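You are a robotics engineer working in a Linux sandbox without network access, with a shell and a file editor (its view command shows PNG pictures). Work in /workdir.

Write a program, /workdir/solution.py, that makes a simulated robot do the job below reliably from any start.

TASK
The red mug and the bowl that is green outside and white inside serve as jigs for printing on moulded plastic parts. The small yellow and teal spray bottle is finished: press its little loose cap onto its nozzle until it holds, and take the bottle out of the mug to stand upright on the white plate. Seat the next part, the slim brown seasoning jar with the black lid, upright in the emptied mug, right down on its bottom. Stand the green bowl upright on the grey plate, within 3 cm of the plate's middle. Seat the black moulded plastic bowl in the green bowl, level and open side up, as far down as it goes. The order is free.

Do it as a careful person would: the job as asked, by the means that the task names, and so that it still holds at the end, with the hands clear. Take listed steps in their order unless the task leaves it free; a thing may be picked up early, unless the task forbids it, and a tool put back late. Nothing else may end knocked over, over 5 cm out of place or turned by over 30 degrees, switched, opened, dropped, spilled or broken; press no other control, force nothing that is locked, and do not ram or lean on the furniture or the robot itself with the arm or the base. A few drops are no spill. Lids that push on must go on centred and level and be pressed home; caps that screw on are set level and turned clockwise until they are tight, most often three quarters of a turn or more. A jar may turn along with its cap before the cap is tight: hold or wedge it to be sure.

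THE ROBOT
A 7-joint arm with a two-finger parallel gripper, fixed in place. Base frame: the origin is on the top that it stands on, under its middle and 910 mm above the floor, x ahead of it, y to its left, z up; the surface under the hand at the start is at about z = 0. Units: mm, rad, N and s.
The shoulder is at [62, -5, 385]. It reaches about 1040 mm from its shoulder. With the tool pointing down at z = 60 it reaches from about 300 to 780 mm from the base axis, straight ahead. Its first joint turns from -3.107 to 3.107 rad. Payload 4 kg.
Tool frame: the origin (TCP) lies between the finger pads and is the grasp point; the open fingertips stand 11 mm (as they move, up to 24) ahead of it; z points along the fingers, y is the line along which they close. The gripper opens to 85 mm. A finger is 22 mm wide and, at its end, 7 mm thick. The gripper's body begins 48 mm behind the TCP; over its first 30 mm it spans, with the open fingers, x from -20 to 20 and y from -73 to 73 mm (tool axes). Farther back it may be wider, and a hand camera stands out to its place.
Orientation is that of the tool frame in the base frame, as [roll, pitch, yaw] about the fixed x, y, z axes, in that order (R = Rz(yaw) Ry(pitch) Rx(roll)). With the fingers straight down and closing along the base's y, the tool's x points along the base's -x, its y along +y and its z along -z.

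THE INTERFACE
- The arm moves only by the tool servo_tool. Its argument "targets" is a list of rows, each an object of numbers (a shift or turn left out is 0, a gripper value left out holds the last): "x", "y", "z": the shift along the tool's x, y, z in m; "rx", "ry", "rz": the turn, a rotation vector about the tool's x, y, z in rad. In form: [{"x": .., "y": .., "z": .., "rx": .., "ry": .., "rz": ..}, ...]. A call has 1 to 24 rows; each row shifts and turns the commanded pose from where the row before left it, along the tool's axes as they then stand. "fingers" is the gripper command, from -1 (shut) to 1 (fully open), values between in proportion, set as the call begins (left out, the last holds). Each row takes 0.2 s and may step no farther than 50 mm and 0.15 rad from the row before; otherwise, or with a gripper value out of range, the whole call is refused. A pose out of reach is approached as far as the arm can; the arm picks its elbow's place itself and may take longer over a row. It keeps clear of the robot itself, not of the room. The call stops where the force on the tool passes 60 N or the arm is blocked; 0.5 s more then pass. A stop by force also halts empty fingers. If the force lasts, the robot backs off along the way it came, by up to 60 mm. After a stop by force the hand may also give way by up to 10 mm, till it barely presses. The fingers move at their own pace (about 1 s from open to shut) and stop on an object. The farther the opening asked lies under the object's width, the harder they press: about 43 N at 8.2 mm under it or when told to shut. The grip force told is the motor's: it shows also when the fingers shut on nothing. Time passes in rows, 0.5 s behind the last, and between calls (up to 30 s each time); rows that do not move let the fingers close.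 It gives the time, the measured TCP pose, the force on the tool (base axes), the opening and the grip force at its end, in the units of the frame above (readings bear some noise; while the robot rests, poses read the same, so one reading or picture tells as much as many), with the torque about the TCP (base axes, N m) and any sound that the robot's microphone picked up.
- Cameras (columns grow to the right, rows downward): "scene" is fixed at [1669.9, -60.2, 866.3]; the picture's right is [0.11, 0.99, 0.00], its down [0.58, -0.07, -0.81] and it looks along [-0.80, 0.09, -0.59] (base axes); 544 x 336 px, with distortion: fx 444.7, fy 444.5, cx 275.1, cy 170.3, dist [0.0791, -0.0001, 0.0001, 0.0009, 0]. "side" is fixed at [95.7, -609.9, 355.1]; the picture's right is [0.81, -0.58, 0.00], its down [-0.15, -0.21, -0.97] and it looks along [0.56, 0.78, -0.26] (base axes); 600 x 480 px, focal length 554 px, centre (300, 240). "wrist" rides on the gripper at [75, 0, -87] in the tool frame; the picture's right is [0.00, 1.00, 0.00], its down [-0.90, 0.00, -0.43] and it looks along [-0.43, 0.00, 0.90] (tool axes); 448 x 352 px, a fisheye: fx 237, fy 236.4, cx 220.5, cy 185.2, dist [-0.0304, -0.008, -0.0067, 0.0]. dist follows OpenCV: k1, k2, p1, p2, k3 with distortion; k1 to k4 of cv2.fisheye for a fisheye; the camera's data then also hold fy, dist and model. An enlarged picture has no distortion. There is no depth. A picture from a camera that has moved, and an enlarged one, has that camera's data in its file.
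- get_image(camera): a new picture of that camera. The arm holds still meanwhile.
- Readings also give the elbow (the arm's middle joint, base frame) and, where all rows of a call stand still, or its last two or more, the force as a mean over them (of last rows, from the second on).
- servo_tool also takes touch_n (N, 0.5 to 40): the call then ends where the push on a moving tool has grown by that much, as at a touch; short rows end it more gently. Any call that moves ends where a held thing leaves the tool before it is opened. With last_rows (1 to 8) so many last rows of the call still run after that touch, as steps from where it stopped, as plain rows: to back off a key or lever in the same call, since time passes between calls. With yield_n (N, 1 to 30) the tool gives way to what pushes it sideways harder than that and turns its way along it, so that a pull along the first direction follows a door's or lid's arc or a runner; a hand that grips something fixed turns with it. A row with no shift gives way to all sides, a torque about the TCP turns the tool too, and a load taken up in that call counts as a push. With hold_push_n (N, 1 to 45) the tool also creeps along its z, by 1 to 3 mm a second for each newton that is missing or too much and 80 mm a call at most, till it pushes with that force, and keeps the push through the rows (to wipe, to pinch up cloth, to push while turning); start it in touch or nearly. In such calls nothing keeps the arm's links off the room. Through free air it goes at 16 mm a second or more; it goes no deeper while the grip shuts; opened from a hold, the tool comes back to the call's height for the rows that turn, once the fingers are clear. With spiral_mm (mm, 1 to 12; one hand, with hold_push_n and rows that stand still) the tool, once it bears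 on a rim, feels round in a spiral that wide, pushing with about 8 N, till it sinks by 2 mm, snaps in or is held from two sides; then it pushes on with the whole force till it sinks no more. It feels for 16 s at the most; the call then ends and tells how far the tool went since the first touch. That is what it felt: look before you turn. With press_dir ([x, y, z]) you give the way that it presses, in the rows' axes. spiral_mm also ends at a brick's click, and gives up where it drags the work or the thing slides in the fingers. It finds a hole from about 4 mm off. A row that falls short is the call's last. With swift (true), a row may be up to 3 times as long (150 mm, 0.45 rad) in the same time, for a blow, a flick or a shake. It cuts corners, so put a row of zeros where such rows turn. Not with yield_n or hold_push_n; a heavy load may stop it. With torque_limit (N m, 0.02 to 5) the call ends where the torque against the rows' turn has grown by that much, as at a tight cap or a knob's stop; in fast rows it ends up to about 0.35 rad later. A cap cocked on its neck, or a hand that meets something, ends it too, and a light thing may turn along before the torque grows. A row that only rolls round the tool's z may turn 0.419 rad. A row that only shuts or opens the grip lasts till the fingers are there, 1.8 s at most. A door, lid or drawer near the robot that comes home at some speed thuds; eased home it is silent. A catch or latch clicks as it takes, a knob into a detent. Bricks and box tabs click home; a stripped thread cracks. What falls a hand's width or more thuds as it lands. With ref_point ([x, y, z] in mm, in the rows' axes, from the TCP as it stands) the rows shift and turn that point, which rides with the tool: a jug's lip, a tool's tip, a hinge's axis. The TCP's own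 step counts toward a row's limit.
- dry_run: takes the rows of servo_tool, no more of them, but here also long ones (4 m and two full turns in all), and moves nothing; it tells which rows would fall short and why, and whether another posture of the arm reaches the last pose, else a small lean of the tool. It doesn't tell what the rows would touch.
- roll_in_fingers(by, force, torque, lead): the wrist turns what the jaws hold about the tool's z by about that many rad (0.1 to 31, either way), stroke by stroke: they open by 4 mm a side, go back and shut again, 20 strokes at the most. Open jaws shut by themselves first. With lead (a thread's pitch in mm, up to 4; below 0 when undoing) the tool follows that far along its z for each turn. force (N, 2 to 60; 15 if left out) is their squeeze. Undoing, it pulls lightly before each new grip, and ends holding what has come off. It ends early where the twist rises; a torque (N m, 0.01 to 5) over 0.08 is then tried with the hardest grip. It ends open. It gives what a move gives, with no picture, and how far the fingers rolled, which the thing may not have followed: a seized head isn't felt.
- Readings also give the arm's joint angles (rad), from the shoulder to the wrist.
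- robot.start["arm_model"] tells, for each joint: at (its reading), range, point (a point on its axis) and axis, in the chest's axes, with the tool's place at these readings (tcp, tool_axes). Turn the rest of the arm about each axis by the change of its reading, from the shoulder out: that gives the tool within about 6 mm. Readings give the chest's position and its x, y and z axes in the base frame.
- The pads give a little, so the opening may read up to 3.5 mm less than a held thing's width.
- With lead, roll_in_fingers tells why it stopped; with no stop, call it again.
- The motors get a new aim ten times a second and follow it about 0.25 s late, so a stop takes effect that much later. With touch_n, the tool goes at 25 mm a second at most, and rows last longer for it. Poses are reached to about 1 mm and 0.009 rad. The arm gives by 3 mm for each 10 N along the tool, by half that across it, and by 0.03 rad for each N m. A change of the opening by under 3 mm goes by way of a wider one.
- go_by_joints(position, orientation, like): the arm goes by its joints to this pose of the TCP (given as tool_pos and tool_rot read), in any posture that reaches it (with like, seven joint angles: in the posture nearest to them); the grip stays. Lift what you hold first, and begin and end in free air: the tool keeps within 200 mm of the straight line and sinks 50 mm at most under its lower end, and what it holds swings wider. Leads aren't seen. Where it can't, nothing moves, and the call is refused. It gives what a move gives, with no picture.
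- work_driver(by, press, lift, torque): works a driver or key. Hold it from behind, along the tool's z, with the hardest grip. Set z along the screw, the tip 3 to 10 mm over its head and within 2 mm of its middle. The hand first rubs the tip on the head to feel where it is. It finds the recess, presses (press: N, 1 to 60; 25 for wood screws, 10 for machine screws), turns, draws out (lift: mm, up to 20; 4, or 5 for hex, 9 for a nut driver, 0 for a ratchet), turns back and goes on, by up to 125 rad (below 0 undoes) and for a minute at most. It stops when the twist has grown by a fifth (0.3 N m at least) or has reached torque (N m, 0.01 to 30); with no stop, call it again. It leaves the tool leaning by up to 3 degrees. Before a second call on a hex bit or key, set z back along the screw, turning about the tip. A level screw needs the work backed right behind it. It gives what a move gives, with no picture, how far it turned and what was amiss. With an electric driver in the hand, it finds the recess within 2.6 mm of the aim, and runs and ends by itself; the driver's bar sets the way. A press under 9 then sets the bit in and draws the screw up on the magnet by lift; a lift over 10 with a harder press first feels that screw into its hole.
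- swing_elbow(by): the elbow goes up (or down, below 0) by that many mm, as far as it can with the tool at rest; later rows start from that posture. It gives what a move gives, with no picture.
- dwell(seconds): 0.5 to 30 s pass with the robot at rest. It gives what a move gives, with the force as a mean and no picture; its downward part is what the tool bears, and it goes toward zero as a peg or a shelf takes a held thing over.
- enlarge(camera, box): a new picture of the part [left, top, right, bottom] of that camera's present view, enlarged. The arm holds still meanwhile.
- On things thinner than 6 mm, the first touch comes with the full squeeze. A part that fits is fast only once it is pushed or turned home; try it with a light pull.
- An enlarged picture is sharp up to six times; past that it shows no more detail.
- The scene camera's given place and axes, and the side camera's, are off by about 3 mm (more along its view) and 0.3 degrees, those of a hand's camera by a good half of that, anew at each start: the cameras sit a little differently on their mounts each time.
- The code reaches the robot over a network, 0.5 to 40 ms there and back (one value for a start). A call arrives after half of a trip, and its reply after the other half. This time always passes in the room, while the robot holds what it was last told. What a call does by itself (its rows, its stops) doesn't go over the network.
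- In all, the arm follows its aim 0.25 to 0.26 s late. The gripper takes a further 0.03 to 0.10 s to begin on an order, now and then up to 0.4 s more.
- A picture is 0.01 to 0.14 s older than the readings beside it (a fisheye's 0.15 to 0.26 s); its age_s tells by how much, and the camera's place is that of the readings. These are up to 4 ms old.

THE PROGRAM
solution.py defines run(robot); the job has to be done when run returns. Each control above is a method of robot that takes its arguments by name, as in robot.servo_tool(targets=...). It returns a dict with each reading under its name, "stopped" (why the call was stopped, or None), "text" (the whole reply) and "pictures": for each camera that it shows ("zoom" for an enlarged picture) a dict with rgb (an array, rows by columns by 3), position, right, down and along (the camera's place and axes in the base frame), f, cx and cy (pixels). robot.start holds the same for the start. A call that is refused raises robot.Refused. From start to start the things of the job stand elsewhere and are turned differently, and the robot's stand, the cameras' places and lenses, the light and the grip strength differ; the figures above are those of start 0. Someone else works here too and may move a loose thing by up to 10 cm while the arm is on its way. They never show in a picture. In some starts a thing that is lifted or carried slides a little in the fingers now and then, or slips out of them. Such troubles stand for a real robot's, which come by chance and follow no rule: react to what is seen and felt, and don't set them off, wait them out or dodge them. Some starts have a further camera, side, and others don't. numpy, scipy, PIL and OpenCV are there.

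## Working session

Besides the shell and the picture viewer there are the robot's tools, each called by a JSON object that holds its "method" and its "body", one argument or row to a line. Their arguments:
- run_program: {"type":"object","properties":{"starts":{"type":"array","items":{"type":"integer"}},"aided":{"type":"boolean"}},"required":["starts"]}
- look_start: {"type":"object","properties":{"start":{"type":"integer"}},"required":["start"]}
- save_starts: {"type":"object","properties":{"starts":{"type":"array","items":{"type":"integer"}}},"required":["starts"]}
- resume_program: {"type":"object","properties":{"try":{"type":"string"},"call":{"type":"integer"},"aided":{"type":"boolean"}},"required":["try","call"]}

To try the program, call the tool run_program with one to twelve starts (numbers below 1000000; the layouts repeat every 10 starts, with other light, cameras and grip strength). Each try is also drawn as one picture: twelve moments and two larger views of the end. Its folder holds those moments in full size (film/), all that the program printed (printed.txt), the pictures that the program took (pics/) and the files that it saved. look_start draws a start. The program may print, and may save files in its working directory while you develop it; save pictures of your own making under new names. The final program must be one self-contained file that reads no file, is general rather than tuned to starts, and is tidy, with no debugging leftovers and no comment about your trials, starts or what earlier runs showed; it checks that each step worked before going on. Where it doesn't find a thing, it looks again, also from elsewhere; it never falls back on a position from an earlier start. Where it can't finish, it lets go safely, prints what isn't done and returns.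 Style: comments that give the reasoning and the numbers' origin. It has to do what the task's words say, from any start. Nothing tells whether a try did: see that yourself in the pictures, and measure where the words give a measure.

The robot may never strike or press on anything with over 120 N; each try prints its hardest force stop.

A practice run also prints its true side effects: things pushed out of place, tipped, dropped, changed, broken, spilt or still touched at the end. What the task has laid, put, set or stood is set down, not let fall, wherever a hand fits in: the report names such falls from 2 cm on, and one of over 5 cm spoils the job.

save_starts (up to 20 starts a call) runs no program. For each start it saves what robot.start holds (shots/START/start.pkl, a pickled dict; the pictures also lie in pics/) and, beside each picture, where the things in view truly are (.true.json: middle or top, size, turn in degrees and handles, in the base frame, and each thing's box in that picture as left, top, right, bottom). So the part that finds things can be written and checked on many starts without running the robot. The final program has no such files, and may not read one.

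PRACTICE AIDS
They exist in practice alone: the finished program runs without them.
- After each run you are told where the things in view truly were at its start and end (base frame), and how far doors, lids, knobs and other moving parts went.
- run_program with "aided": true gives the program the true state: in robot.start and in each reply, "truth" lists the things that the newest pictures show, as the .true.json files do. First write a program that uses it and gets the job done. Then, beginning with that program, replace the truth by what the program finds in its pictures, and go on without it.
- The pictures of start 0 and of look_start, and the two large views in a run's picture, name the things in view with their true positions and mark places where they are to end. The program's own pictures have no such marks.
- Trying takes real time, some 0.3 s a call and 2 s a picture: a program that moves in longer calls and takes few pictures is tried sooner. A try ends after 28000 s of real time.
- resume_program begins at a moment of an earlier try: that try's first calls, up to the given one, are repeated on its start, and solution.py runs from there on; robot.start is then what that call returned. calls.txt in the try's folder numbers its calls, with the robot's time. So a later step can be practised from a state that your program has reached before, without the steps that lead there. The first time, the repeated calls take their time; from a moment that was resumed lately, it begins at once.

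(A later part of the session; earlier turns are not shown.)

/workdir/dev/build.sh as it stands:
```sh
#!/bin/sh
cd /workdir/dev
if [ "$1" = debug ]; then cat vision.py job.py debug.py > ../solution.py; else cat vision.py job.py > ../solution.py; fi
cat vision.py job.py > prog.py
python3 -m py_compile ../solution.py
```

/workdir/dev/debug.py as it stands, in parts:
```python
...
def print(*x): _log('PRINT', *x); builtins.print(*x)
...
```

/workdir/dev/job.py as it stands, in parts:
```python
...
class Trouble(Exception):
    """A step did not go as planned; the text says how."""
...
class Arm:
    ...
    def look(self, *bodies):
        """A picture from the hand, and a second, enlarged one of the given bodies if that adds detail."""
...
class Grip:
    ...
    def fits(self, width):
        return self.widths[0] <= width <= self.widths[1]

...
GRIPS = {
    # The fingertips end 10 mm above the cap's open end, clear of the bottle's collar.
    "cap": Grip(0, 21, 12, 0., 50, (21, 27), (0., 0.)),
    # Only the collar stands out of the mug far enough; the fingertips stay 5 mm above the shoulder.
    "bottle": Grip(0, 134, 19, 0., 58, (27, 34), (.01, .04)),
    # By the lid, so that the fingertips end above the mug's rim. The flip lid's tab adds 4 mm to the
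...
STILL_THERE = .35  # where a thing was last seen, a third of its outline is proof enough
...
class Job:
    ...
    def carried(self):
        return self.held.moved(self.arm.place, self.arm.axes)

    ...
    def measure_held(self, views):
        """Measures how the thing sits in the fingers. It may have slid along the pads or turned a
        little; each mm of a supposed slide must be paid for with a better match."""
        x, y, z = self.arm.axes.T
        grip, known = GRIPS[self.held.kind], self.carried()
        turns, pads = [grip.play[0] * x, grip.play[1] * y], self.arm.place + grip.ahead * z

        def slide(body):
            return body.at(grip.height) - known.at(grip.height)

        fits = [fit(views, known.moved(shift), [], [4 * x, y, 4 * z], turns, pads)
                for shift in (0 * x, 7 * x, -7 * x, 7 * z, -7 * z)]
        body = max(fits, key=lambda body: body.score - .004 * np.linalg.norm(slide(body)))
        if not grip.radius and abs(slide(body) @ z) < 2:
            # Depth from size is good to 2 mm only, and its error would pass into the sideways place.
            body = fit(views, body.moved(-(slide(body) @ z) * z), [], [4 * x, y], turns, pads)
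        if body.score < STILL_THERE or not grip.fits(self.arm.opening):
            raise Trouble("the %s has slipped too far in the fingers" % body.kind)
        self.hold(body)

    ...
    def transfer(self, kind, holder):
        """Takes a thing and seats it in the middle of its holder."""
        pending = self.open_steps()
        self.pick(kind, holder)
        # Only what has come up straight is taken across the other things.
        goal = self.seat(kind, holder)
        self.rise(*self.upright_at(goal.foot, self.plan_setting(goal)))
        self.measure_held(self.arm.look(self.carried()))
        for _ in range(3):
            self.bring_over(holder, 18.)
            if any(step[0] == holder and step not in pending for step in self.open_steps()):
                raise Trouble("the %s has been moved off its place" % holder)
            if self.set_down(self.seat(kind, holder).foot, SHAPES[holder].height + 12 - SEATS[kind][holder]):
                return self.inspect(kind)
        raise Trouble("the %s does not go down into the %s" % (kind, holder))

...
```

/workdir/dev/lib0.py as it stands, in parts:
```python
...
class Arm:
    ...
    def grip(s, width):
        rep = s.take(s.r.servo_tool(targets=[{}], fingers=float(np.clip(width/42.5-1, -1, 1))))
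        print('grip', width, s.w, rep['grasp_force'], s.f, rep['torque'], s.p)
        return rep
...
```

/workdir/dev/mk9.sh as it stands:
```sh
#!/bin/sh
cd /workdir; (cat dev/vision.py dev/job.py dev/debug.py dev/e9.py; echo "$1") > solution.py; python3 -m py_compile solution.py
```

```bash
cd /workdir; cp dev/job.py dev/job_v4.py; python3 - <<'E'
p='dev/job.py'
s=open(p).read()
a='''        if body.score < STILL_THERE or not grip.fits(self.arm.opening):
            raise Trouble("the %s has slipped too far in the fingers" % body.kind)
'''
b='''        if body.score < STILL_THERE:
            raise Trouble("the %s has slipped too far in the fingers" % body.kind)
'''
assert a in s
s=s.replace(a,b)
a='''        self.measure_held(self.arm.look(self.carried()))
        for _ in range(3):
'''
b='''        self.measure_held(self.arm.look(self.carried()))
        if not GRIPS[kind].fits(self.arm.opening):
            raise Trouble("the %s hangs crooked in the fingers" % kind)
        for _ in range(3):
'''
assert a in s
s=s.replace(a,b)
open(p,'w').write(s)
E
dev/build.sh; awk 'length>120{print FILENAME": "FNR}' solution.py; python3 -m pyflakes solution.py 2>&1 | head; grep -n -i -E "debug|truth|trial|start [0-9]|open\(" solution.py; md5sum solution.py
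```

```text
python3.13: No module named pyflakes
d761fefce62c54b253959ac373a5d09c  solution.py
```

{"method": "run_program", "body": {
  "starts": [200,201,202,203,204,205,206,207,208,209]
}}

```text
start 200: the program ran to its end; ended at 334 s after 270 calls; force stops 0; side effects: none; picture: runs/023_start200/film.png
truly, at the start (base frame, mm): throat spray bottle middle [680.0, -70.0, 83.0], turned 0.0 degrees; small serving plate middle [464.0, -74.0, 13.0], turned 4.0 degrees; seasoning jar middle [582.0, 88.0, 63.0], turned 87.0 degrees; mug middle [680.0, -88.0, 48.0], turned -90.0 degrees; cereal bowl middle [850.0, 150.0, 34.0], turned 0.0 degrees; side plate middle [840.0, -40.0, 10.0], turned 0.0 degrees; black plastic bowl middle [712.0, 257.0, 30.0], turned 0.0 degrees; seasoning jar flip lid middle [582.0, 88.0, 130.0], turned to -0.0 degrees (shut 0.0, open 150.0); clear salad tub middle [310.0, 267.0, 43.0], turned 95.0 degrees; spinach leaf middle [340.0, 263.0, 8.0], turned 90.0 degrees; spinach leaf middle [278.0, 196.0, 9.0], turned 21.0 degrees; bag of shredded cheese middle [494.0, 388.0, 54.0]; crumpled clear bag middle [628.0, 387.0, 41.0]; spinach leaf middle [288.0, 348.0, 9.0], turned 160.0 degrees
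truly, at the end (base frame, mm): throat spray bottle middle [463.0, -74.0, 82.0], turned -3.0 degrees; small serving plate middle [464.0, -74.0, 13.0], turned 4.0 degrees; seasoning jar middle [682.0, -71.0, 70.0], turned 68.0 degrees; mug middle [680.0, -88.0, 48.0], turned -90.0 degrees; cereal bowl middle [838.0, -41.0, 40.0], turned -50.0 degrees; side plate middle [840.0, -40.0, 10.0], turned 0.0 degrees; black plastic bowl middle [838.0, -42.0, 64.0], turned -58.0 degrees; lid middle [463.0, -74.0, 166.0], turned -119.0 degrees; seasoning jar flip lid middle [682.0, -71.0, 137.0], turned to 0.0 degrees (shut 0.0, open 150.0); spinach leaf middle [340.0, 263.0, 8.0], turned 90.0 degrees; clear salad tub middle [310.0, 267.0, 43.0], turned 95.0 degrees; bag of shredded cheese middle [494.0, 388.0, 54.0]; spinach leaf middle [278.0, 196.0, 9.0], turned 21.0 degrees; crumpled clear bag middle [628.0, 387.0, 41.0]
truly, parts that move: seasoning jar flip lid turns from 0 (shut) to 150 (open) degrees: -0 at the start, -0 to -0 on the way, 0 at the end; salt canister spout turns from 0 (shut) to 60 (open) degrees: -0 at the start, -0 to -0 on the way, -0 at the end; egg carton lid turns from 0 (shut) to 165 (open) degrees: 6.9 at the start, 6.9 to 6.9 on the way, 6.9 at the end
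Trouble: the thing left the fingers
Trouble: the green bowl has slipped too far in the fingers

start 201: the program ran to its end; ended at 272 s after 227 calls; force stops 0; side effects: none; picture: runs/023_start201/film.png
truly, at the start (base frame, mm): throat spray bottle middle [680.0, -20.0, 83.0], turned 0.0 degrees; small serving plate middle [499.0, -11.0, 13.0], turned -99.0 degrees; seasoning jar middle [528.0, 200.0, 63.0], turned -132.0 degrees; mug middle [680.0, -38.0, 48.0], turned -90.0 degrees; cereal bowl middle [850.0, 200.0, 34.0], turned 0.0 degrees; side plate middle [840.0, 10.0, 10.0], turned 0.0 degrees; black plastic bowl middle [712.0, 307.0, 30.0], turned 0.0 degrees; seasoning jar flip lid middle [528.0, 200.0, 130.0], turned to -0.0 degrees (shut 0.0, open 150.0)
truly, at the end (base frame, mm): throat spray bottle middle [500.0, -10.0, 82.0], turned 0.0 degrees; small serving plate middle [499.0, -11.0, 13.0], turned -98.0 degrees; seasoning jar middle [680.0, -23.0, 70.0], turned 119.0 degrees; mug middle [680.0, -38.0, 48.0], turned -90.0 degrees; cereal bowl middle [841.0, 11.0, 40.0], turned -51.0 degrees; side plate middle [840.0, 10.0, 10.0], turned 0.0 degrees; black plastic bowl middle [842.0, 11.0, 64.0], turned -59.0 degrees; lid middle [500.0, -10.0, 166.0], turned -79.0 degrees; seasoning jar flip lid middle [681.0, -23.0, 137.0], turned to -0.0 degrees (shut 0.0, open 150.0); spinach leaf middle [278.0, 246.0, 9.0], turned 21.0 degrees; spinach leaf middle [340.0, 313.0, 8.0], turned 90.0 degrees; clear salad tub middle [310.0, 317.0, 43.0], turned 95.0 degrees
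truly, parts that move: seasoning jar flip lid turns from 0 (shut) to 150 (open) degrees: -0 at the start, -0 to -0 on the way, -0 at the end; salt canister spout turns from 0 (shut) to 60 (open) degrees: -0 at the start, -0 to -0 on the way, -0 at the end; egg carton lid turns from 0 (shut) to 165 (open) degrees: 6.9 at the start, 6.9 to 6.9 on the way, 6.9 at the end

start 202: the program ran to its end; ended at 265 s after 205 calls; force stops 0; side effects: none; picture: runs/023_start202/film.png
truly, at the start (base frame, mm): throat spray bottle middle [730.0, -20.0, 83.0], turned 0.0 degrees; small serving plate middle [335.0, -17.0, 13.0], turned -172.0 degrees; seasoning jar middle [604.0, 231.0, 63.0], turned -104.0 degrees; mug middle [730.0, -38.0, 48.0], turned -90.0 degrees; cereal bowl middle [900.0, 200.0, 34.0], turned 0.0 degrees; side plate middle [890.0, 10.0, 10.0], turned 0.0 degrees; black plastic bowl middle [762.0, 307.0, 30.0], turned 0.0 degrees; seasoning jar flip lid middle [604.0, 231.0, 130.0], turned to -0.0 degrees (shut 0.0, open 150.0); lid middle [720.0, 100.0, 16.0], turned 0.0 degrees
truly, at the end (base frame, mm): throat spray bottle middle [335.0, -17.0, 82.0], turned 0.0 degrees; small serving plate middle [335.0, -17.0, 13.0], turned -171.0 degrees; seasoning jar middle [733.0, -20.0, 70.0], turned -125.0 degrees; mug middle [730.0, -38.0, 48.0], turned -90.0 degrees; cereal bowl middle [891.0, 10.0, 40.0], turned -40.0 degrees; side plate middle [890.0, 10.0, 10.0], turned 0.0 degrees; black plastic bowl middle [891.0, 10.0, 64.0], turned -60.0 degrees; lid middle [335.0, -17.0, 166.0], turned -79.0 degrees; seasoning jar flip lid middle [733.0, -19.0, 137.0], turned to 0.0 degrees (shut 0.0, open 150.0); spinach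 leaf middle [328.0, 246.0, 9.0], turned 21.0 degrees
truly, parts that move: seasoning jar flip lid turns from 0 (shut) to 150 (open) degrees: -0 at the start, -0 to -0 on the way, 0 at the end; salt canister spout turns from 0 (shut) to 60 (open) degrees: -0 at the start, -0 to -0 on the way, -0 at the end; egg carton lid turns from 0 (shut) to 165 (open) degrees: 6.9 at the start, 6.9 to 6.9 on the way, 6.9 at the end

start 203: the program ran to its end; ended at 257 s after 210 calls; force stops 0; side effects: none; picture: runs/023_start203/film.png
truly, at the start (base frame, mm): throat spray bottle middle [680.0, -70.0, 83.0], turned 0.0 degrees; small serving plate middle [475.0, -20.0, 13.0], turned -91.0 degrees; seasoning jar middle [542.0, 189.0, 63.0], turned -143.0 degrees; mug middle [680.0, -88.0, 48.0], turned -90.0 degrees; cereal bowl middle [850.0, 150.0, 34.0], turned 0.0 degrees; side plate middle [849.0, -79.0, 10.0], turned 90.0 degrees; black plastic bowl middle [712.0, 257.0, 30.0], turned 0.0 degrees; seasoning jar flip lid middle [542.0, 189.0, 130.0], turned to -0.0 degrees (shut 0.0, open 150.0); lid middle [670.0, 50.0, 16.0], turned 0.0 degrees; clear salad tub middle [310.0, 267.0, 43.0], turned 95.0 degrees; spinach leaf middle [278.0, 196.0, 9.0], turned 21.0 degrees; spinach leaf middle [340.0, 263.0, 8.0], turned 90.0 degrees; bag of shredded cheese middle [494.0, 388.0, 54.0]
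truly, at the end (base frame, mm): throat spray bottle middle [475.0, -20.0, 82.0], turned 10.0 degrees; small serving plate middle [475.0, -20.0, 13.0], turned -91.0 degrees; seasoning jar middle [682.0, -72.0, 70.0], turned 97.0 degrees; mug middle [680.0, -88.0, 48.0], turned -90.0 degrees; cereal bowl middle [853.0, -78.0, 40.0], turned -61.0 degrees; side plate middle [849.0, -79.0, 10.0], turned 90.0 degrees; black plastic bowl middle [853.0, -78.0, 64.0], turned -67.0 degrees; lid middle [475.0, -20.0, 166.0], turned -80.0 degrees; seasoning jar flip lid middle [682.0, -72.0, 137.0], turned to -0.0 degrees (shut 0.0, open 150.0); spinach leaf middle [340.0, 263.0, 8.0], turned 90.0 degrees; clear salad tub middle [310.0, 267.0, 43.0], turned 95.0 degrees; bag of shredded cheese middle [494.0, 388.0, 54.0]; spinach leaf middle [278.0, 196.0, 9.0], turned 21.0 degrees; crumpled clear bag middle [628.0, 387.0, 41.0]
truly, parts that move: seasoning jar flip lid turns from 0 (shut) to 150 (open) degrees: -0 at the start, -0 to 0.1 on the way, -0 at the end; salt canister spout turns from 0 (shut) to 60 (open) degrees: -0 at the start, -0 to -0 on the way, -0 at the end; egg carton lid turns from 0 (shut) to 165 (open) degrees: 6.9 at the start, 6.9 to 6.9 on the way, 6.9 at the end

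start 204: the program ran to its end; ended at 321 s after 253 calls; force stops 0; side effects: none; picture: runs/023_start204/film.png
truly, at the start (base frame, mm): throat spray bottle middle [630.0, -20.0, 83.0], turned 0.0 degrees; small serving plate middle [452.0, -18.0, 13.0], turned -180.0 degrees; seasoning jar middle [500.0, 175.0, 63.0], turned -167.0 degrees; mug middle [630.0, -38.0, 48.0], turned -90.0 degrees; cereal bowl middle [800.0, 200.0, 34.0], turned 0.0 degrees; side plate middle [790.0, 10.0, 10.0], turned 0.0 degrees; black plastic bowl middle [662.0, 307.0, 30.0], turned 0.0 degrees; seasoning jar flip lid middle [500.0, 175.0, 130.0], turned to -0.0 degrees (shut 0.0, open 150.0); lid middle [620.0, 100.0, 16.0], turned 0.0 degrees
truly, at the end (base frame, mm): throat spray bottle middle [452.0, -18.0, 82.0], turned 0.0 degrees; small serving plate middle [452.0, -18.0, 13.0], turned -180.0 degrees; seasoning jar middle [630.0, -19.0, 70.0], turned 83.0 degrees; mug middle [630.0, -38.0, 48.0], turned -90.0 degrees; cereal bowl middle [790.0, 11.0, 40.0], turned -50.0 degrees; side plate middle [790.0, 10.0, 10.0], turned 0.0 degrees; black plastic bowl middle [791.0, 11.0, 64.0], turned -105.0 degrees; lid middle [452.0, -18.0, 166.0], turned -78.0 degrees; seasoning jar flip lid middle [630.0, -19.0, 137.0], turned to 0.0 degrees (shut 0.0, open 150.0); salt canister spout middle [830.0, 329.0, 137.0], turned to -0.0 degrees (shut 0.0, open 60.0)
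truly, parts that move: seasoning jar flip lid turns from 0 (shut) to 150 (open) degrees: -0 at the start, -0 to -0 on the way, 0 at the end; salt canister spout turns from 0 (shut) to 60 (open) degrees: -0 at the start, -0 to -0 on the way, -0 at the end; egg carton lid turns from 0 (shut) to 165 (open) degrees: 6.9 at the start, 6.9 to 6.9 on the way, 6.9 at the end
Trouble: the thing left the fingers
Trouble: the thing left the fingers

start 205: the program ran to its end; ended at 265 s after 197 calls; force stops 0; side effects: none; picture: runs/023_start205/film.png
truly, at the start (base frame, mm): throat spray bottle middle [680.0, -20.0, 83.0], turned 0.0 degrees; small serving plate middle [409.0, 10.0, 13.0], turned 73.0 degrees; seasoning jar middle [503.0, 263.0, 63.0], turned -59.0 degrees; mug middle [680.0, -38.0, 48.0], turned -90.0 degrees; cereal bowl middle [850.0, 200.0, 34.0], turned 0.0 degrees; side plate middle [840.0, 10.0, 10.0], turned 0.0 degrees; black plastic bowl middle [712.0, 307.0, 30.0], turned 0.0 degrees; seasoning jar flip lid middle [503.0, 263.0, 130.0], turned to -0.0 degrees (shut 0.0, open 150.0); lid middle [670.0, 100.0, 16.0], turned 0.0 degrees
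truly, at the end (base frame, mm): throat spray bottle middle [408.0, 11.0, 82.0], turned 0.0 degrees; small serving plate middle [409.0, 10.0, 13.0], turned 73.0 degrees; seasoning jar middle [683.0, -17.0, 70.0], turned -87.0 degrees; mug middle [680.0, -38.0, 48.0], turned -90.0 degrees; cereal bowl middle [841.0, 11.0, 40.0], turned -52.0 degrees; side plate middle [840.0, 10.0, 10.0], turned 0.0 degrees; black plastic bowl middle [842.0, 10.0, 64.0], turned -62.0 degrees; lid middle [408.0, 11.0, 166.0], turned -79.0 degrees; seasoning jar flip lid middle [682.0, -17.0, 137.0], turned to 0.0 degrees (shut 0.0, open 150.0); spinach leaf middle [278.0, 246.0, 9.0], turned 21.0 degrees
truly, parts that move: seasoning jar flip lid turns from 0 (shut) to 150 (open) degrees: -0 at the start, -0 to -0 on the way, 0 at the end; salt canister spout turns from 0 (shut) to 60 (open) degrees: -0 at the start, -0 to -0 on the way, -0 at the end; egg carton lid turns from 0 (shut) to 165 (open) degrees: 6.9 at the start, 6.9 to 6.9 on the way, 6.9 at the end

start 206: the program ran to its end; ended at 286 s after 220 calls; force stops 0; side effects: none; picture: runs/023_start206/film.png
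truly, at the start (base frame, mm): throat spray bottle middle [730.0, -20.0, 83.0], turned 0.0 degrees; small serving plate middle [361.0, 8.0, 13.0], turned -170.0 degrees; seasoning jar middle [542.0, 266.0, 63.0], turned -110.0 degrees; mug middle [730.0, -38.0, 48.0], turned -90.0 degrees; cereal bowl middle [900.0, 200.0, 34.0], turned 0.0 degrees; side plate middle [890.0, 10.0, 10.0], turned 0.0 degrees; black plastic bowl middle [716.0, 263.0, 30.0], turned 89.0 degrees; seasoning jar flip lid middle [542.0, 266.0, 130.0], turned to -0.0 degrees (shut 0.0, open 150.0); lid middle [720.0, 100.0, 16.0], turned 0.0 degrees
truly, at the end (base frame, mm): throat spray bottle middle [362.0, 7.0, 82.0], turned 0.0 degrees; small serving plate middle [361.0, 8.0, 13.0], turned -170.0 degrees; seasoning jar middle [731.0, -21.0, 70.0], turned -140.0 degrees; mug middle [730.0, -38.0, 48.0], turned -90.0 degrees; cereal bowl middle [892.0, 11.0, 40.0], turned -48.0 degrees; side plate middle [890.0, 10.0, 10.0], turned 0.0 degrees; black plastic bowl middle [892.0, 11.0, 64.0], turned 37.0 degrees; lid middle [362.0, 7.0, 166.0], turned -79.0 degrees; seasoning jar flip lid middle [731.0, -20.0, 137.0], turned to -0.0 degrees (shut 0.0, open 150.0); spinach leaf middle [328.0, 246.0, 9.0], turned 21.0 degrees
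truly, parts that move: seasoning jar flip lid turns from 0 (shut) to 150 (open) degrees: -0 at the start, -0 to 0.1 on the way, -0 at the end; salt canister spout turns from 0 (shut) to 60 (open) degrees: -0 at the start, -0 to -0 on the way, -0 at the end

start 207: the program ran to its end; ended at 287 s after 237 calls; force stops 0; side effects: none; picture: runs/023_start207/film.png
truly, at the start (base frame, mm): throat spray bottle middle [680.0, -20.0, 83.0], turned 0.0 degrees; small serving plate middle [442.0, 39.0, 13.0], turned 92.0 degrees; seasoning jar middle [536.0, 235.0, 63.0], turned -150.0 degrees; mug middle [680.0, -38.0, 48.0], turned -90.0 degrees; cereal bowl middle [850.0, 200.0, 34.0], turned 0.0 degrees; side plate middle [840.0, 10.0, 10.0], turned 0.0 degrees; black plastic bowl middle [712.0, 307.0, 30.0], turned 0.0 degrees; seasoning jar flip lid middle [536.0, 235.0, 130.0], turned to -0.0 degrees (shut 0.0, open 150.0); clear salad tub middle [310.0, 317.0, 43.0], turned 95.0 degrees; bag of shredded cheese middle [494.0, 438.0, 54.0]; spinach leaf middle [340.0, 313.0, 8.0], turned 90.0 degrees; spinach leaf middle [278.0, 246.0, 9.0], turned 21.0 degrees; spinach leaf middle [288.0, 398.0, 9.0], turned 160.0 degrees; crumpled clear bag middle [628.0, 437.0, 41.0]
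truly, at the end (base frame, mm): throat spray bottle middle [443.0, 40.0, 82.0], turned 10.0 degrees; small serving plate middle [442.0, 39.0, 13.0], turned 92.0 degrees; seasoning jar middle [684.0, -18.0, 70.0], turned -81.0 degrees; mug middle [680.0, -38.0, 48.0], turned -90.0 degrees; cereal bowl middle [842.0, 11.0, 40.0], turned -50.0 degrees; side plate middle [840.0, 10.0, 10.0], turned 0.0 degrees; black plastic bowl middle [842.0, 11.0, 64.0], turned -59.0 degrees; lid middle [443.0, 40.0, 166.0], turned -68.0 degrees; seasoning jar flip lid middle [683.0, -18.0, 137.0], turned to 0.0 degrees (shut 0.0, open 150.0); spinach leaf middle [278.0, 246.0, 9.0], turned 21.0 degrees; spinach leaf middle [340.0, 313.0, 8.0], turned 90.0 degrees; clear salad tub middle [310.0, 317.0, 43.0], turned 95.0 degrees
truly, parts that move: seasoning jar flip lid turns from 0 (shut) to 150 (open) degrees: -0 at the start, -0 to -0 on the way, 0 at the end; salt canister spout turns from 0 (shut) to 60 (open) degrees: -0 at the start, -0 to -0 on the way, -0 at the end; egg carton lid turns from 0 (shut) to 165 (open) degrees: 6.9 at the start, 6.9 to 6.9 on the way, 6.9 at the end
Trouble: the thing left the fingers

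start 208: the program ran to its end; ended at 227 s after 189 calls; force stops 0; side effects: none; picture: runs/023_start208/film.png
truly, at the start (base frame, mm): throat spray bottle middle [680.0, -20.0, 83.0], turned 0.0 degrees; small serving plate middle [510.0, 10.0, 13.0], turned 0.0 degrees; seasoning jar middle [531.0, 176.0, 63.0], turned 128.0 degrees; mug middle [680.0, -38.0, 48.0], turned -90.0 degrees; cereal bowl middle [850.0, 200.0, 34.0], turned 0.0 degrees; side plate middle [840.0, 10.0, 10.0], turned 0.0 degrees; black plastic bowl middle [712.0, 307.0, 30.0], turned 0.0 degrees; seasoning jar flip lid middle [531.0, 176.0, 130.0], turned to -0.0 degrees (shut 0.0, open 150.0); bag of shredded cheese middle [494.0, 438.0, 54.0]; clear salad tub middle [310.0, 317.0, 43.0], turned 95.0 degrees; spinach leaf middle [340.0, 313.0, 8.0], turned 90.0 degrees; spinach leaf middle [278.0, 246.0, 9.0], turned 21.0 degrees; crumpled clear bag middle [628.0, 437.0, 41.0]; spinach leaf middle [288.0, 398.0, 9.0], turned 160.0 degrees
truly, at the end (base frame, mm): throat spray bottle middle [509.0, 9.0, 82.0], turned 0.0 degrees; small serving plate middle [510.0, 10.0, 13.0], turned 0.0 degrees; seasoning jar middle [683.0, -22.0, 70.0], turned 108.0 degrees; mug middle [680.0, -38.0, 48.0], turned -90.0 degrees; cereal bowl middle [846.0, 11.0, 40.0], turned -51.0 degrees; side plate middle [840.0, 10.0, 10.0], turned 0.0 degrees; black plastic bowl middle [847.0, 10.0, 64.0], turned -54.0 degrees; lid middle [509.0, 9.0, 166.0], turned -79.0 degrees; seasoning jar flip lid middle [683.0, -22.0, 137.0], turned to 0.0 degrees (shut 0.0, open 150.0); spinach leaf middle [278.0, 246.0, 9.0], turned 21.0 degrees; spinach leaf middle [340.0,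 313.0, 8.0], turned 90.0 degrees; clear salad tub middle [310.0, 317.0, 43.0], turned 95.0 degrees
truly, parts that move: seasoning jar flip lid turns from 0 (shut) to 150 (open) degrees: -0 at the start, -0 to 0.1 on the way, 0 at the end; salt canister spout turns from 0 (shut) to 60 (open) degrees: -0 at the start, -0 to -0 on the way, -0 at the end; egg carton lid turns from 0 (shut) to 165 (open) degrees: 6.9 at the start, 6.9 to 6.9 on the way, 6.9 at the end

start 209: the program ran to its end; ended at 295 s after 242 calls; force stops 0; side effects: none; picture: runs/023_start209/film.png
truly, at the start (base frame, mm): throat spray bottle middle [730.0, -20.0, 83.0], turned 0.0 degrees; small serving plate middle [494.0, 1.0, 13.0], turned -177.0 degrees; seasoning jar middle [544.0, 177.0, 63.0], turned 126.0 degrees; mug middle [730.0, -38.0, 48.0], turned -90.0 degrees; cereal bowl middle [900.0, 200.0, 34.0], turned 0.0 degrees; side plate middle [890.0, 10.0, 10.0], turned 0.0 degrees; black plastic bowl middle [719.0, 253.0, 30.0], turned 4.0 degrees; clear salad tub middle [360.0, 317.0, 43.0], turned 95.0 degrees; spinach leaf middle [338.0, 398.0, 9.0], turned 160.0 degrees; spinach leaf middle [390.0, 313.0, 8.0], turned 90.0 degrees; short pepper oil bottle middle [369.0, 606.0, 126.0], turned 50.0 degrees; seasoning jar flip lid middle [544.0, 177.0, 130.0], turned to -0.0 degrees (shut 0.0, open 150.0); bag of shredded cheese middle [544.0, 438.0, 54.0]; spinach leaf middle [328.0, 246.0, 9.0], turned 21.0 degrees; tall pepper oil bottle middle [354.0, 686.0, 173.0], turned 50.0 degrees; wide herb oil bottle middle [489.0, 659.0, 129.0], turned 50.0 degrees
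truly, at the end (base frame, mm): throat spray bottle middle [494.0, 1.0, 82.0], turned 0.0 degrees; small serving plate middle [494.0, 1.0, 13.0], turned -176.0 degrees; seasoning jar middle [731.0, -22.0, 70.0], turned 106.0 degrees; mug middle [730.0, -38.0, 48.0], turned -90.0 degrees; cereal bowl middle [888.0, 12.0, 40.0], turned -64.0 degrees; side plate middle [890.0, 10.0, 10.0], turned 0.0 degrees; black plastic bowl middle [888.0, 11.0, 64.0], turned -43.0 degrees; lid middle [494.0, 1.0, 166.0], turned -80.0 degrees; seasoning jar flip lid middle [732.0, -22.0, 137.0], turned to -0.0 degrees (shut 0.0, open 150.0); spinach leaf middle [328.0, 246.0, 9.0], turned 21.0 degrees; clear salad tub middle [360.0, 317.0, 43.0], turned 95.0 degrees; spinach leaf middle [390.0, 313.0, 8.0], turned 90.0 degrees
truly, parts that move: seasoning jar flip lid turns from 0 (shut) to 150 (open) degrees: -0 at the start, -0 to 0.1 on the way, -0 at the end; salt canister spout turns from 0 (shut) to 60 (open) degrees: -0 at the start, -0 to -0 on the way, -0 at the end
Trouble: the thing left the fingers
Trouble: the thing left the fingers
```

View /workdir/runs/023_start200/film.png

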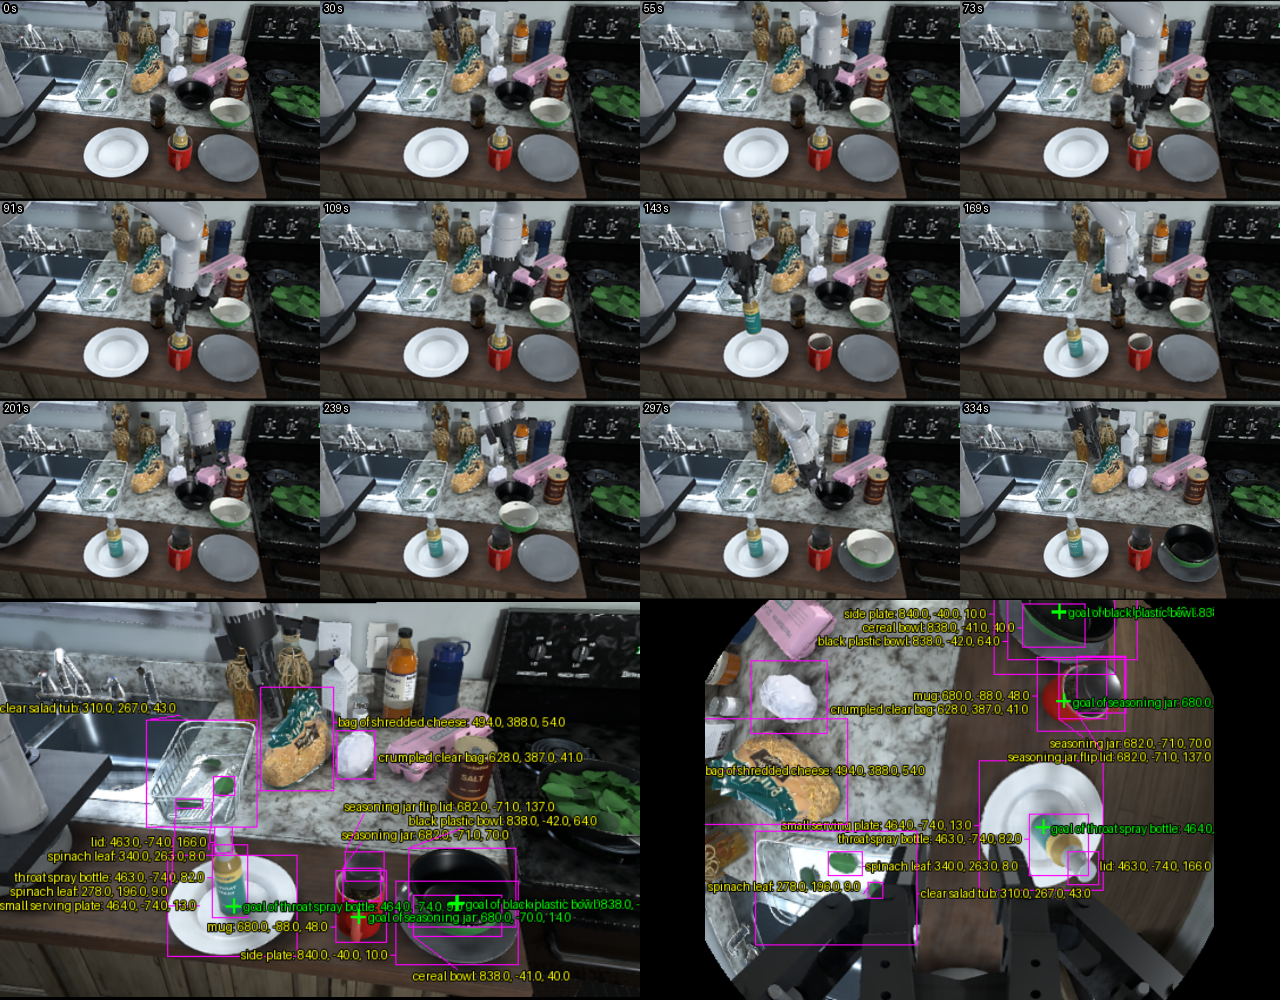

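View /workdir/runs/023_start209/film.png

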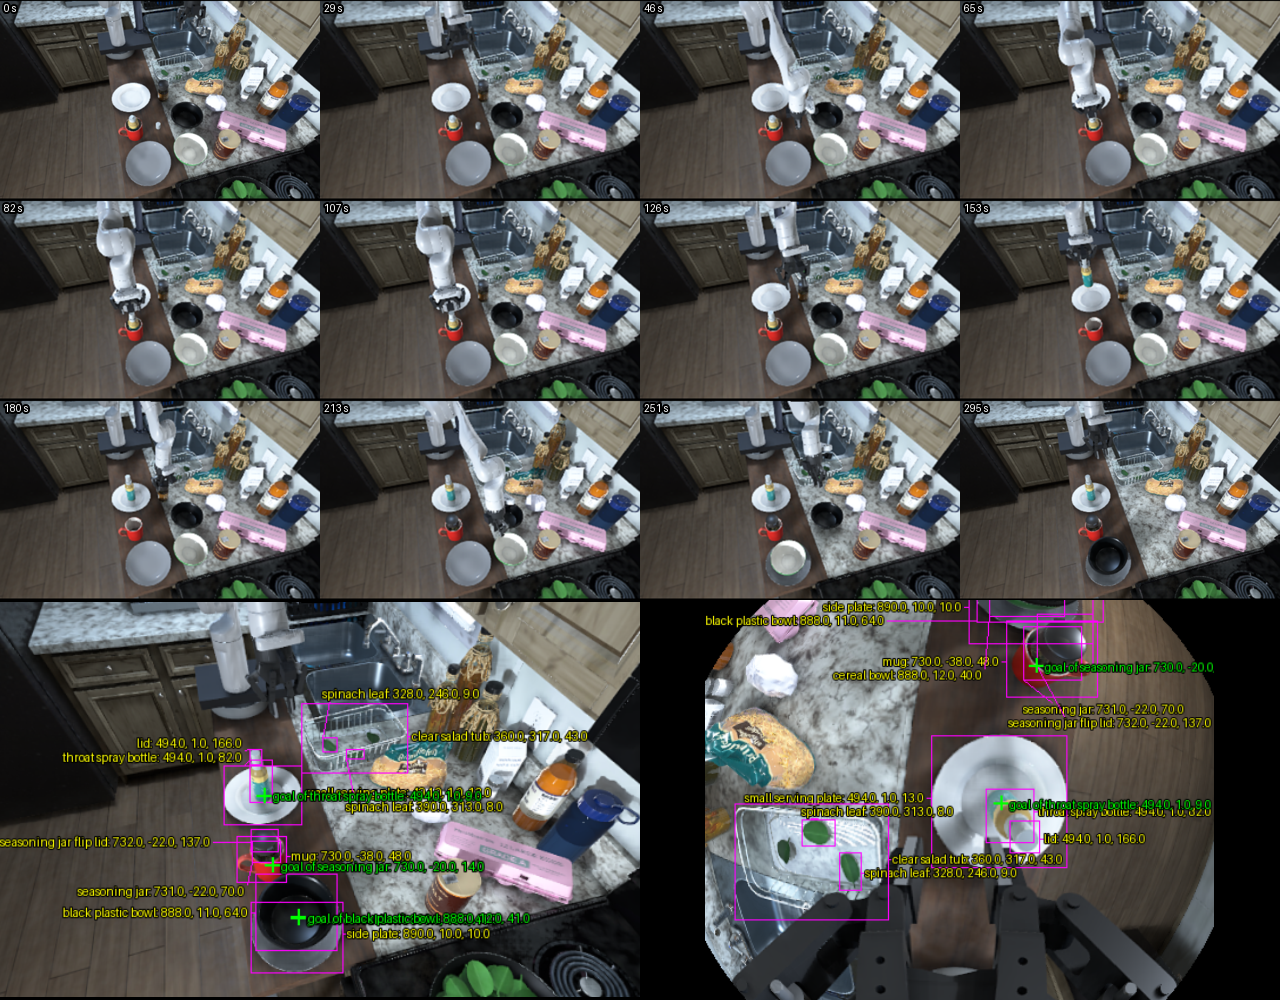

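```bash
cd /workdir; ls runs/023_start204; ls runs/023_start204/film | head -20; head -5 runs/023_start204/calls.txt | cut -c1-200; grep -n -i -E "left|thud|heard" runs/023_start20[0479]/calls.txt | cut -c1-220 | head -20
```

```text
calls.txt
film
film.png
pics
printed.txt
solution.py
00_0s.png
01_29s.png
02_47s.png
03_66s.png
04_83s.png
05_103s.png
06_133s.png
07_163s.png
08_192s.png
09_225s.png
10_280s.png
11_321s.png
1 8.1 s go_by_joints
2 9.7 s servo_tool
3 10.7 s dwell
4 10.7 s get_image
5 12.7 s servo_tool
```

```bash
cd /workdir; ls runs/023_start209/pics | wc -l; ls runs/023_start209/pics | head -8; python3 - <<'E'
import json,glob
f=sorted(glob.glob('runs/023_start209/pics/*_wrist.json'))
print(open(f[3]).read()[:500])
E
cat dev/ev.sh; cat dev/debug.py | head -60
```

```text
134
000_scene.json
000_scene.png
000_side.json
000_side.png
000_wrist.json
000_wrist.png
005_wrist.json
005_wrist.png
{"position": [732.9, 177.0, 300.9], "right": [0.9854, -0.1704, -0.0032], "down": [-0.1523, -0.8884, 0.433], "along": [-0.0767, -0.4262, -0.9013], "f": 237.0, "cx": 220.5, "cy": 185.2, "fy": 236.4, "dist": [-0.0304, -0.008, -0.0067, 0.0], "model": "fisheye", "age_s": 0.193}
#!/bin/sh
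# ev.sh NNN : events per run
for d in /workdir/runs/$1*; do
  echo "== $(basename $d) pokes $(grep -c "'touch_n': 3}" $d/log.txt) snap $(grep -c 'snap' $d/log.txt) thud $(grep -c thud $d/log.txt) $(grep -o 'mount \[[^]]*\]' $d/log.txt | head -1) $(grep -o 'END cpu [0-9]*' $d/log.txt)"
  grep '!!!\|PRINT\|approach -> False\|set_down -> False\|Traceback' $d/log.txt | grep -v "MOVED throat spray bottle.* 8[2-4].0\] .* \(8[6-9]\|9[0-9]\).0\]\|MOVED throat spray bottle.* \(8[6-9]\|9[0-9]\).0\] .* 8[2-4].0\]" | sed 's/  */ /g; s/\.0//g' | cut -c1-150
done


# ---- development harness (not part of the final program) ----
import builtins, pickle, time, traceback, functools
np.set_printoptions(precision=1, suppress=True, linewidth=220)
_TN = {'cap': 'lid', 'bottle': 'throat spray bottle', 'capped bottle': 'throat spray bottle', 'jar': 'seasoning jar', 'mug': 'mug', 'green bowl': 'cereal bowl', 'black bowl': 'black plastic bowl', 'white plate': 'small serving plate', 'grey plate': 'side plate'}
_T = {}; _D = [0]; _N = [0]; _J = [None]; _REC = []
def _log(*x):
    with open(globals().get('_LOG', 'log.txt'), 'a') as f: builtins.print('%3d ' % _N[0] + '  ' * _D[0] + ' '.join(str(i) for i in x), file=f)
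def _true(kind):
    t = _T.get(_TN[kind])
    if not t: return None
    c = np.array(t['centre'], float); y = np.radians(t['yaw'])
    if kind == 'mug': c -= 18.5 * heading(y)
    return c, t['size'][2] / 2, t['tilt']
def _desc(b):
    if not isinstance(b, Body): return repr(np.round(b, 2) if isinstance(b, (float, np.ndarray)) else b)
    s = '<%s %s tilt %.1f sc %.2f' % (b.kind, b.foot, np.degrees(b.tilt), b.score); t = _true(b.kind)
    if t: s += ' ERR %s ttilt %s' % (b.at(t[1]) - t[0], t[2])
    return s + '>'
class _Robot:
    def __init__(s, r): s.r = r; s.start = r.start; s.Refused = r.Refused; s.take('start', {}, r.start)
    def take(s, name, kw, rep):
        _REC.append((name, kw, {k: ({c: {a: b for a, b in p.items() if a != 'rgb'} for c, p in v.items()} if k == 'pictures' else v) for k, v in rep.items()}))
        t = rep.get('truth')
        if t is not None:
            for x in (t.get('things', t) if isinstance(t, dict) else t):
                if x['name'] == 'lid' and x['centre'][1] > 480: continue
                o = _T.get(x['name']); j = _J[0]; h = j and j.held and _TN[j.held.kind]
                if o and x['name'] in _TN.values() and x['name'] != h and 'flip' not in x['name'] and not (x['name'] == 'lid' and h == _TN['bottle']) and np.linalg.norm(np.subtract(o['centre'], x['centre'])) > 3.5:
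                    _log('!!! MOVED', x['name'], o['centre'], x['centre'], x.get('tilt'))
                _T[x['name']] = x
                if h == x['name'] and 'tool_pos' in rep:
                    ih = (np.array(x['centre']) - rep['tool_pos']) @ Rotation.from_euler('xyz', rep['tool_rot']).as_matrix(); old = _T.get('ih')
                    if old and old[0] is j.origin and np.linalg.norm(old[1] - ih) > 3.4: _log('!!! SLID', h, old[1], '->', ih, 'tilt', x['tilt'], 'at', x['centre'])
                    _T['ih'] = (j.origin, ih)
    def __getattr__(s, name):
        def call(**kw):
            rep = getattr(s.r, name)(**kw); _N[0] += 1; s.take(name, kw, rep)
            if name == 'servo_tool' or name == 'dwell' and kw['seconds'] > .6:
                heard = [l for l in rep['text'].split('\n') if l.startswith('heard')]
                _log('.', name[:5], len(kw.get('targets', [])), {k: round(v, 2) for k, v in kw.items() if k != 'targets'} or '', np.array(rep['tool_pos']), 'F', rep['ft_force'], 'T', rep['torque'], 'w', rep['gripper_width'], (rep['stopped'] or '')[:60], heard or '')
            return rep
        return call
def _wrap(cls, name, after=None):
    fn = getattr(cls, name)
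    @functools.wraps(fn)
    def w(self, *a, **k):
        args = [_desc(x) for x in a if not (isinstance(x, list) and x and isinstance(x[0], View)) and not (isinstance(x, np.ndarray) and x.ndim == 2) and not isinstance(x, (Grip, tuple))]
        if after is None: _log(name, *args)
        _D[0] += 1
        try: r = fn(self, *a, **k)
        except Exception as e:
            _D[0] -= 1; _log(name, 'RAISES', repr(e)); raise
        _D[0] -= 1
        if after is not None: _log(name, *args, '->', after(self, r, *a))
        elif r is not None: _log(name, '->', _desc(r))
        return r
    setattr(cls, name, w)
for _n in ('survey', 'approach', 'pick', 'bring_over', 'set_down', 'transfer', 'feel_onto_nozzle', 'cap_bottle', 'take_stock', 'put_back', 'inspect'):
```

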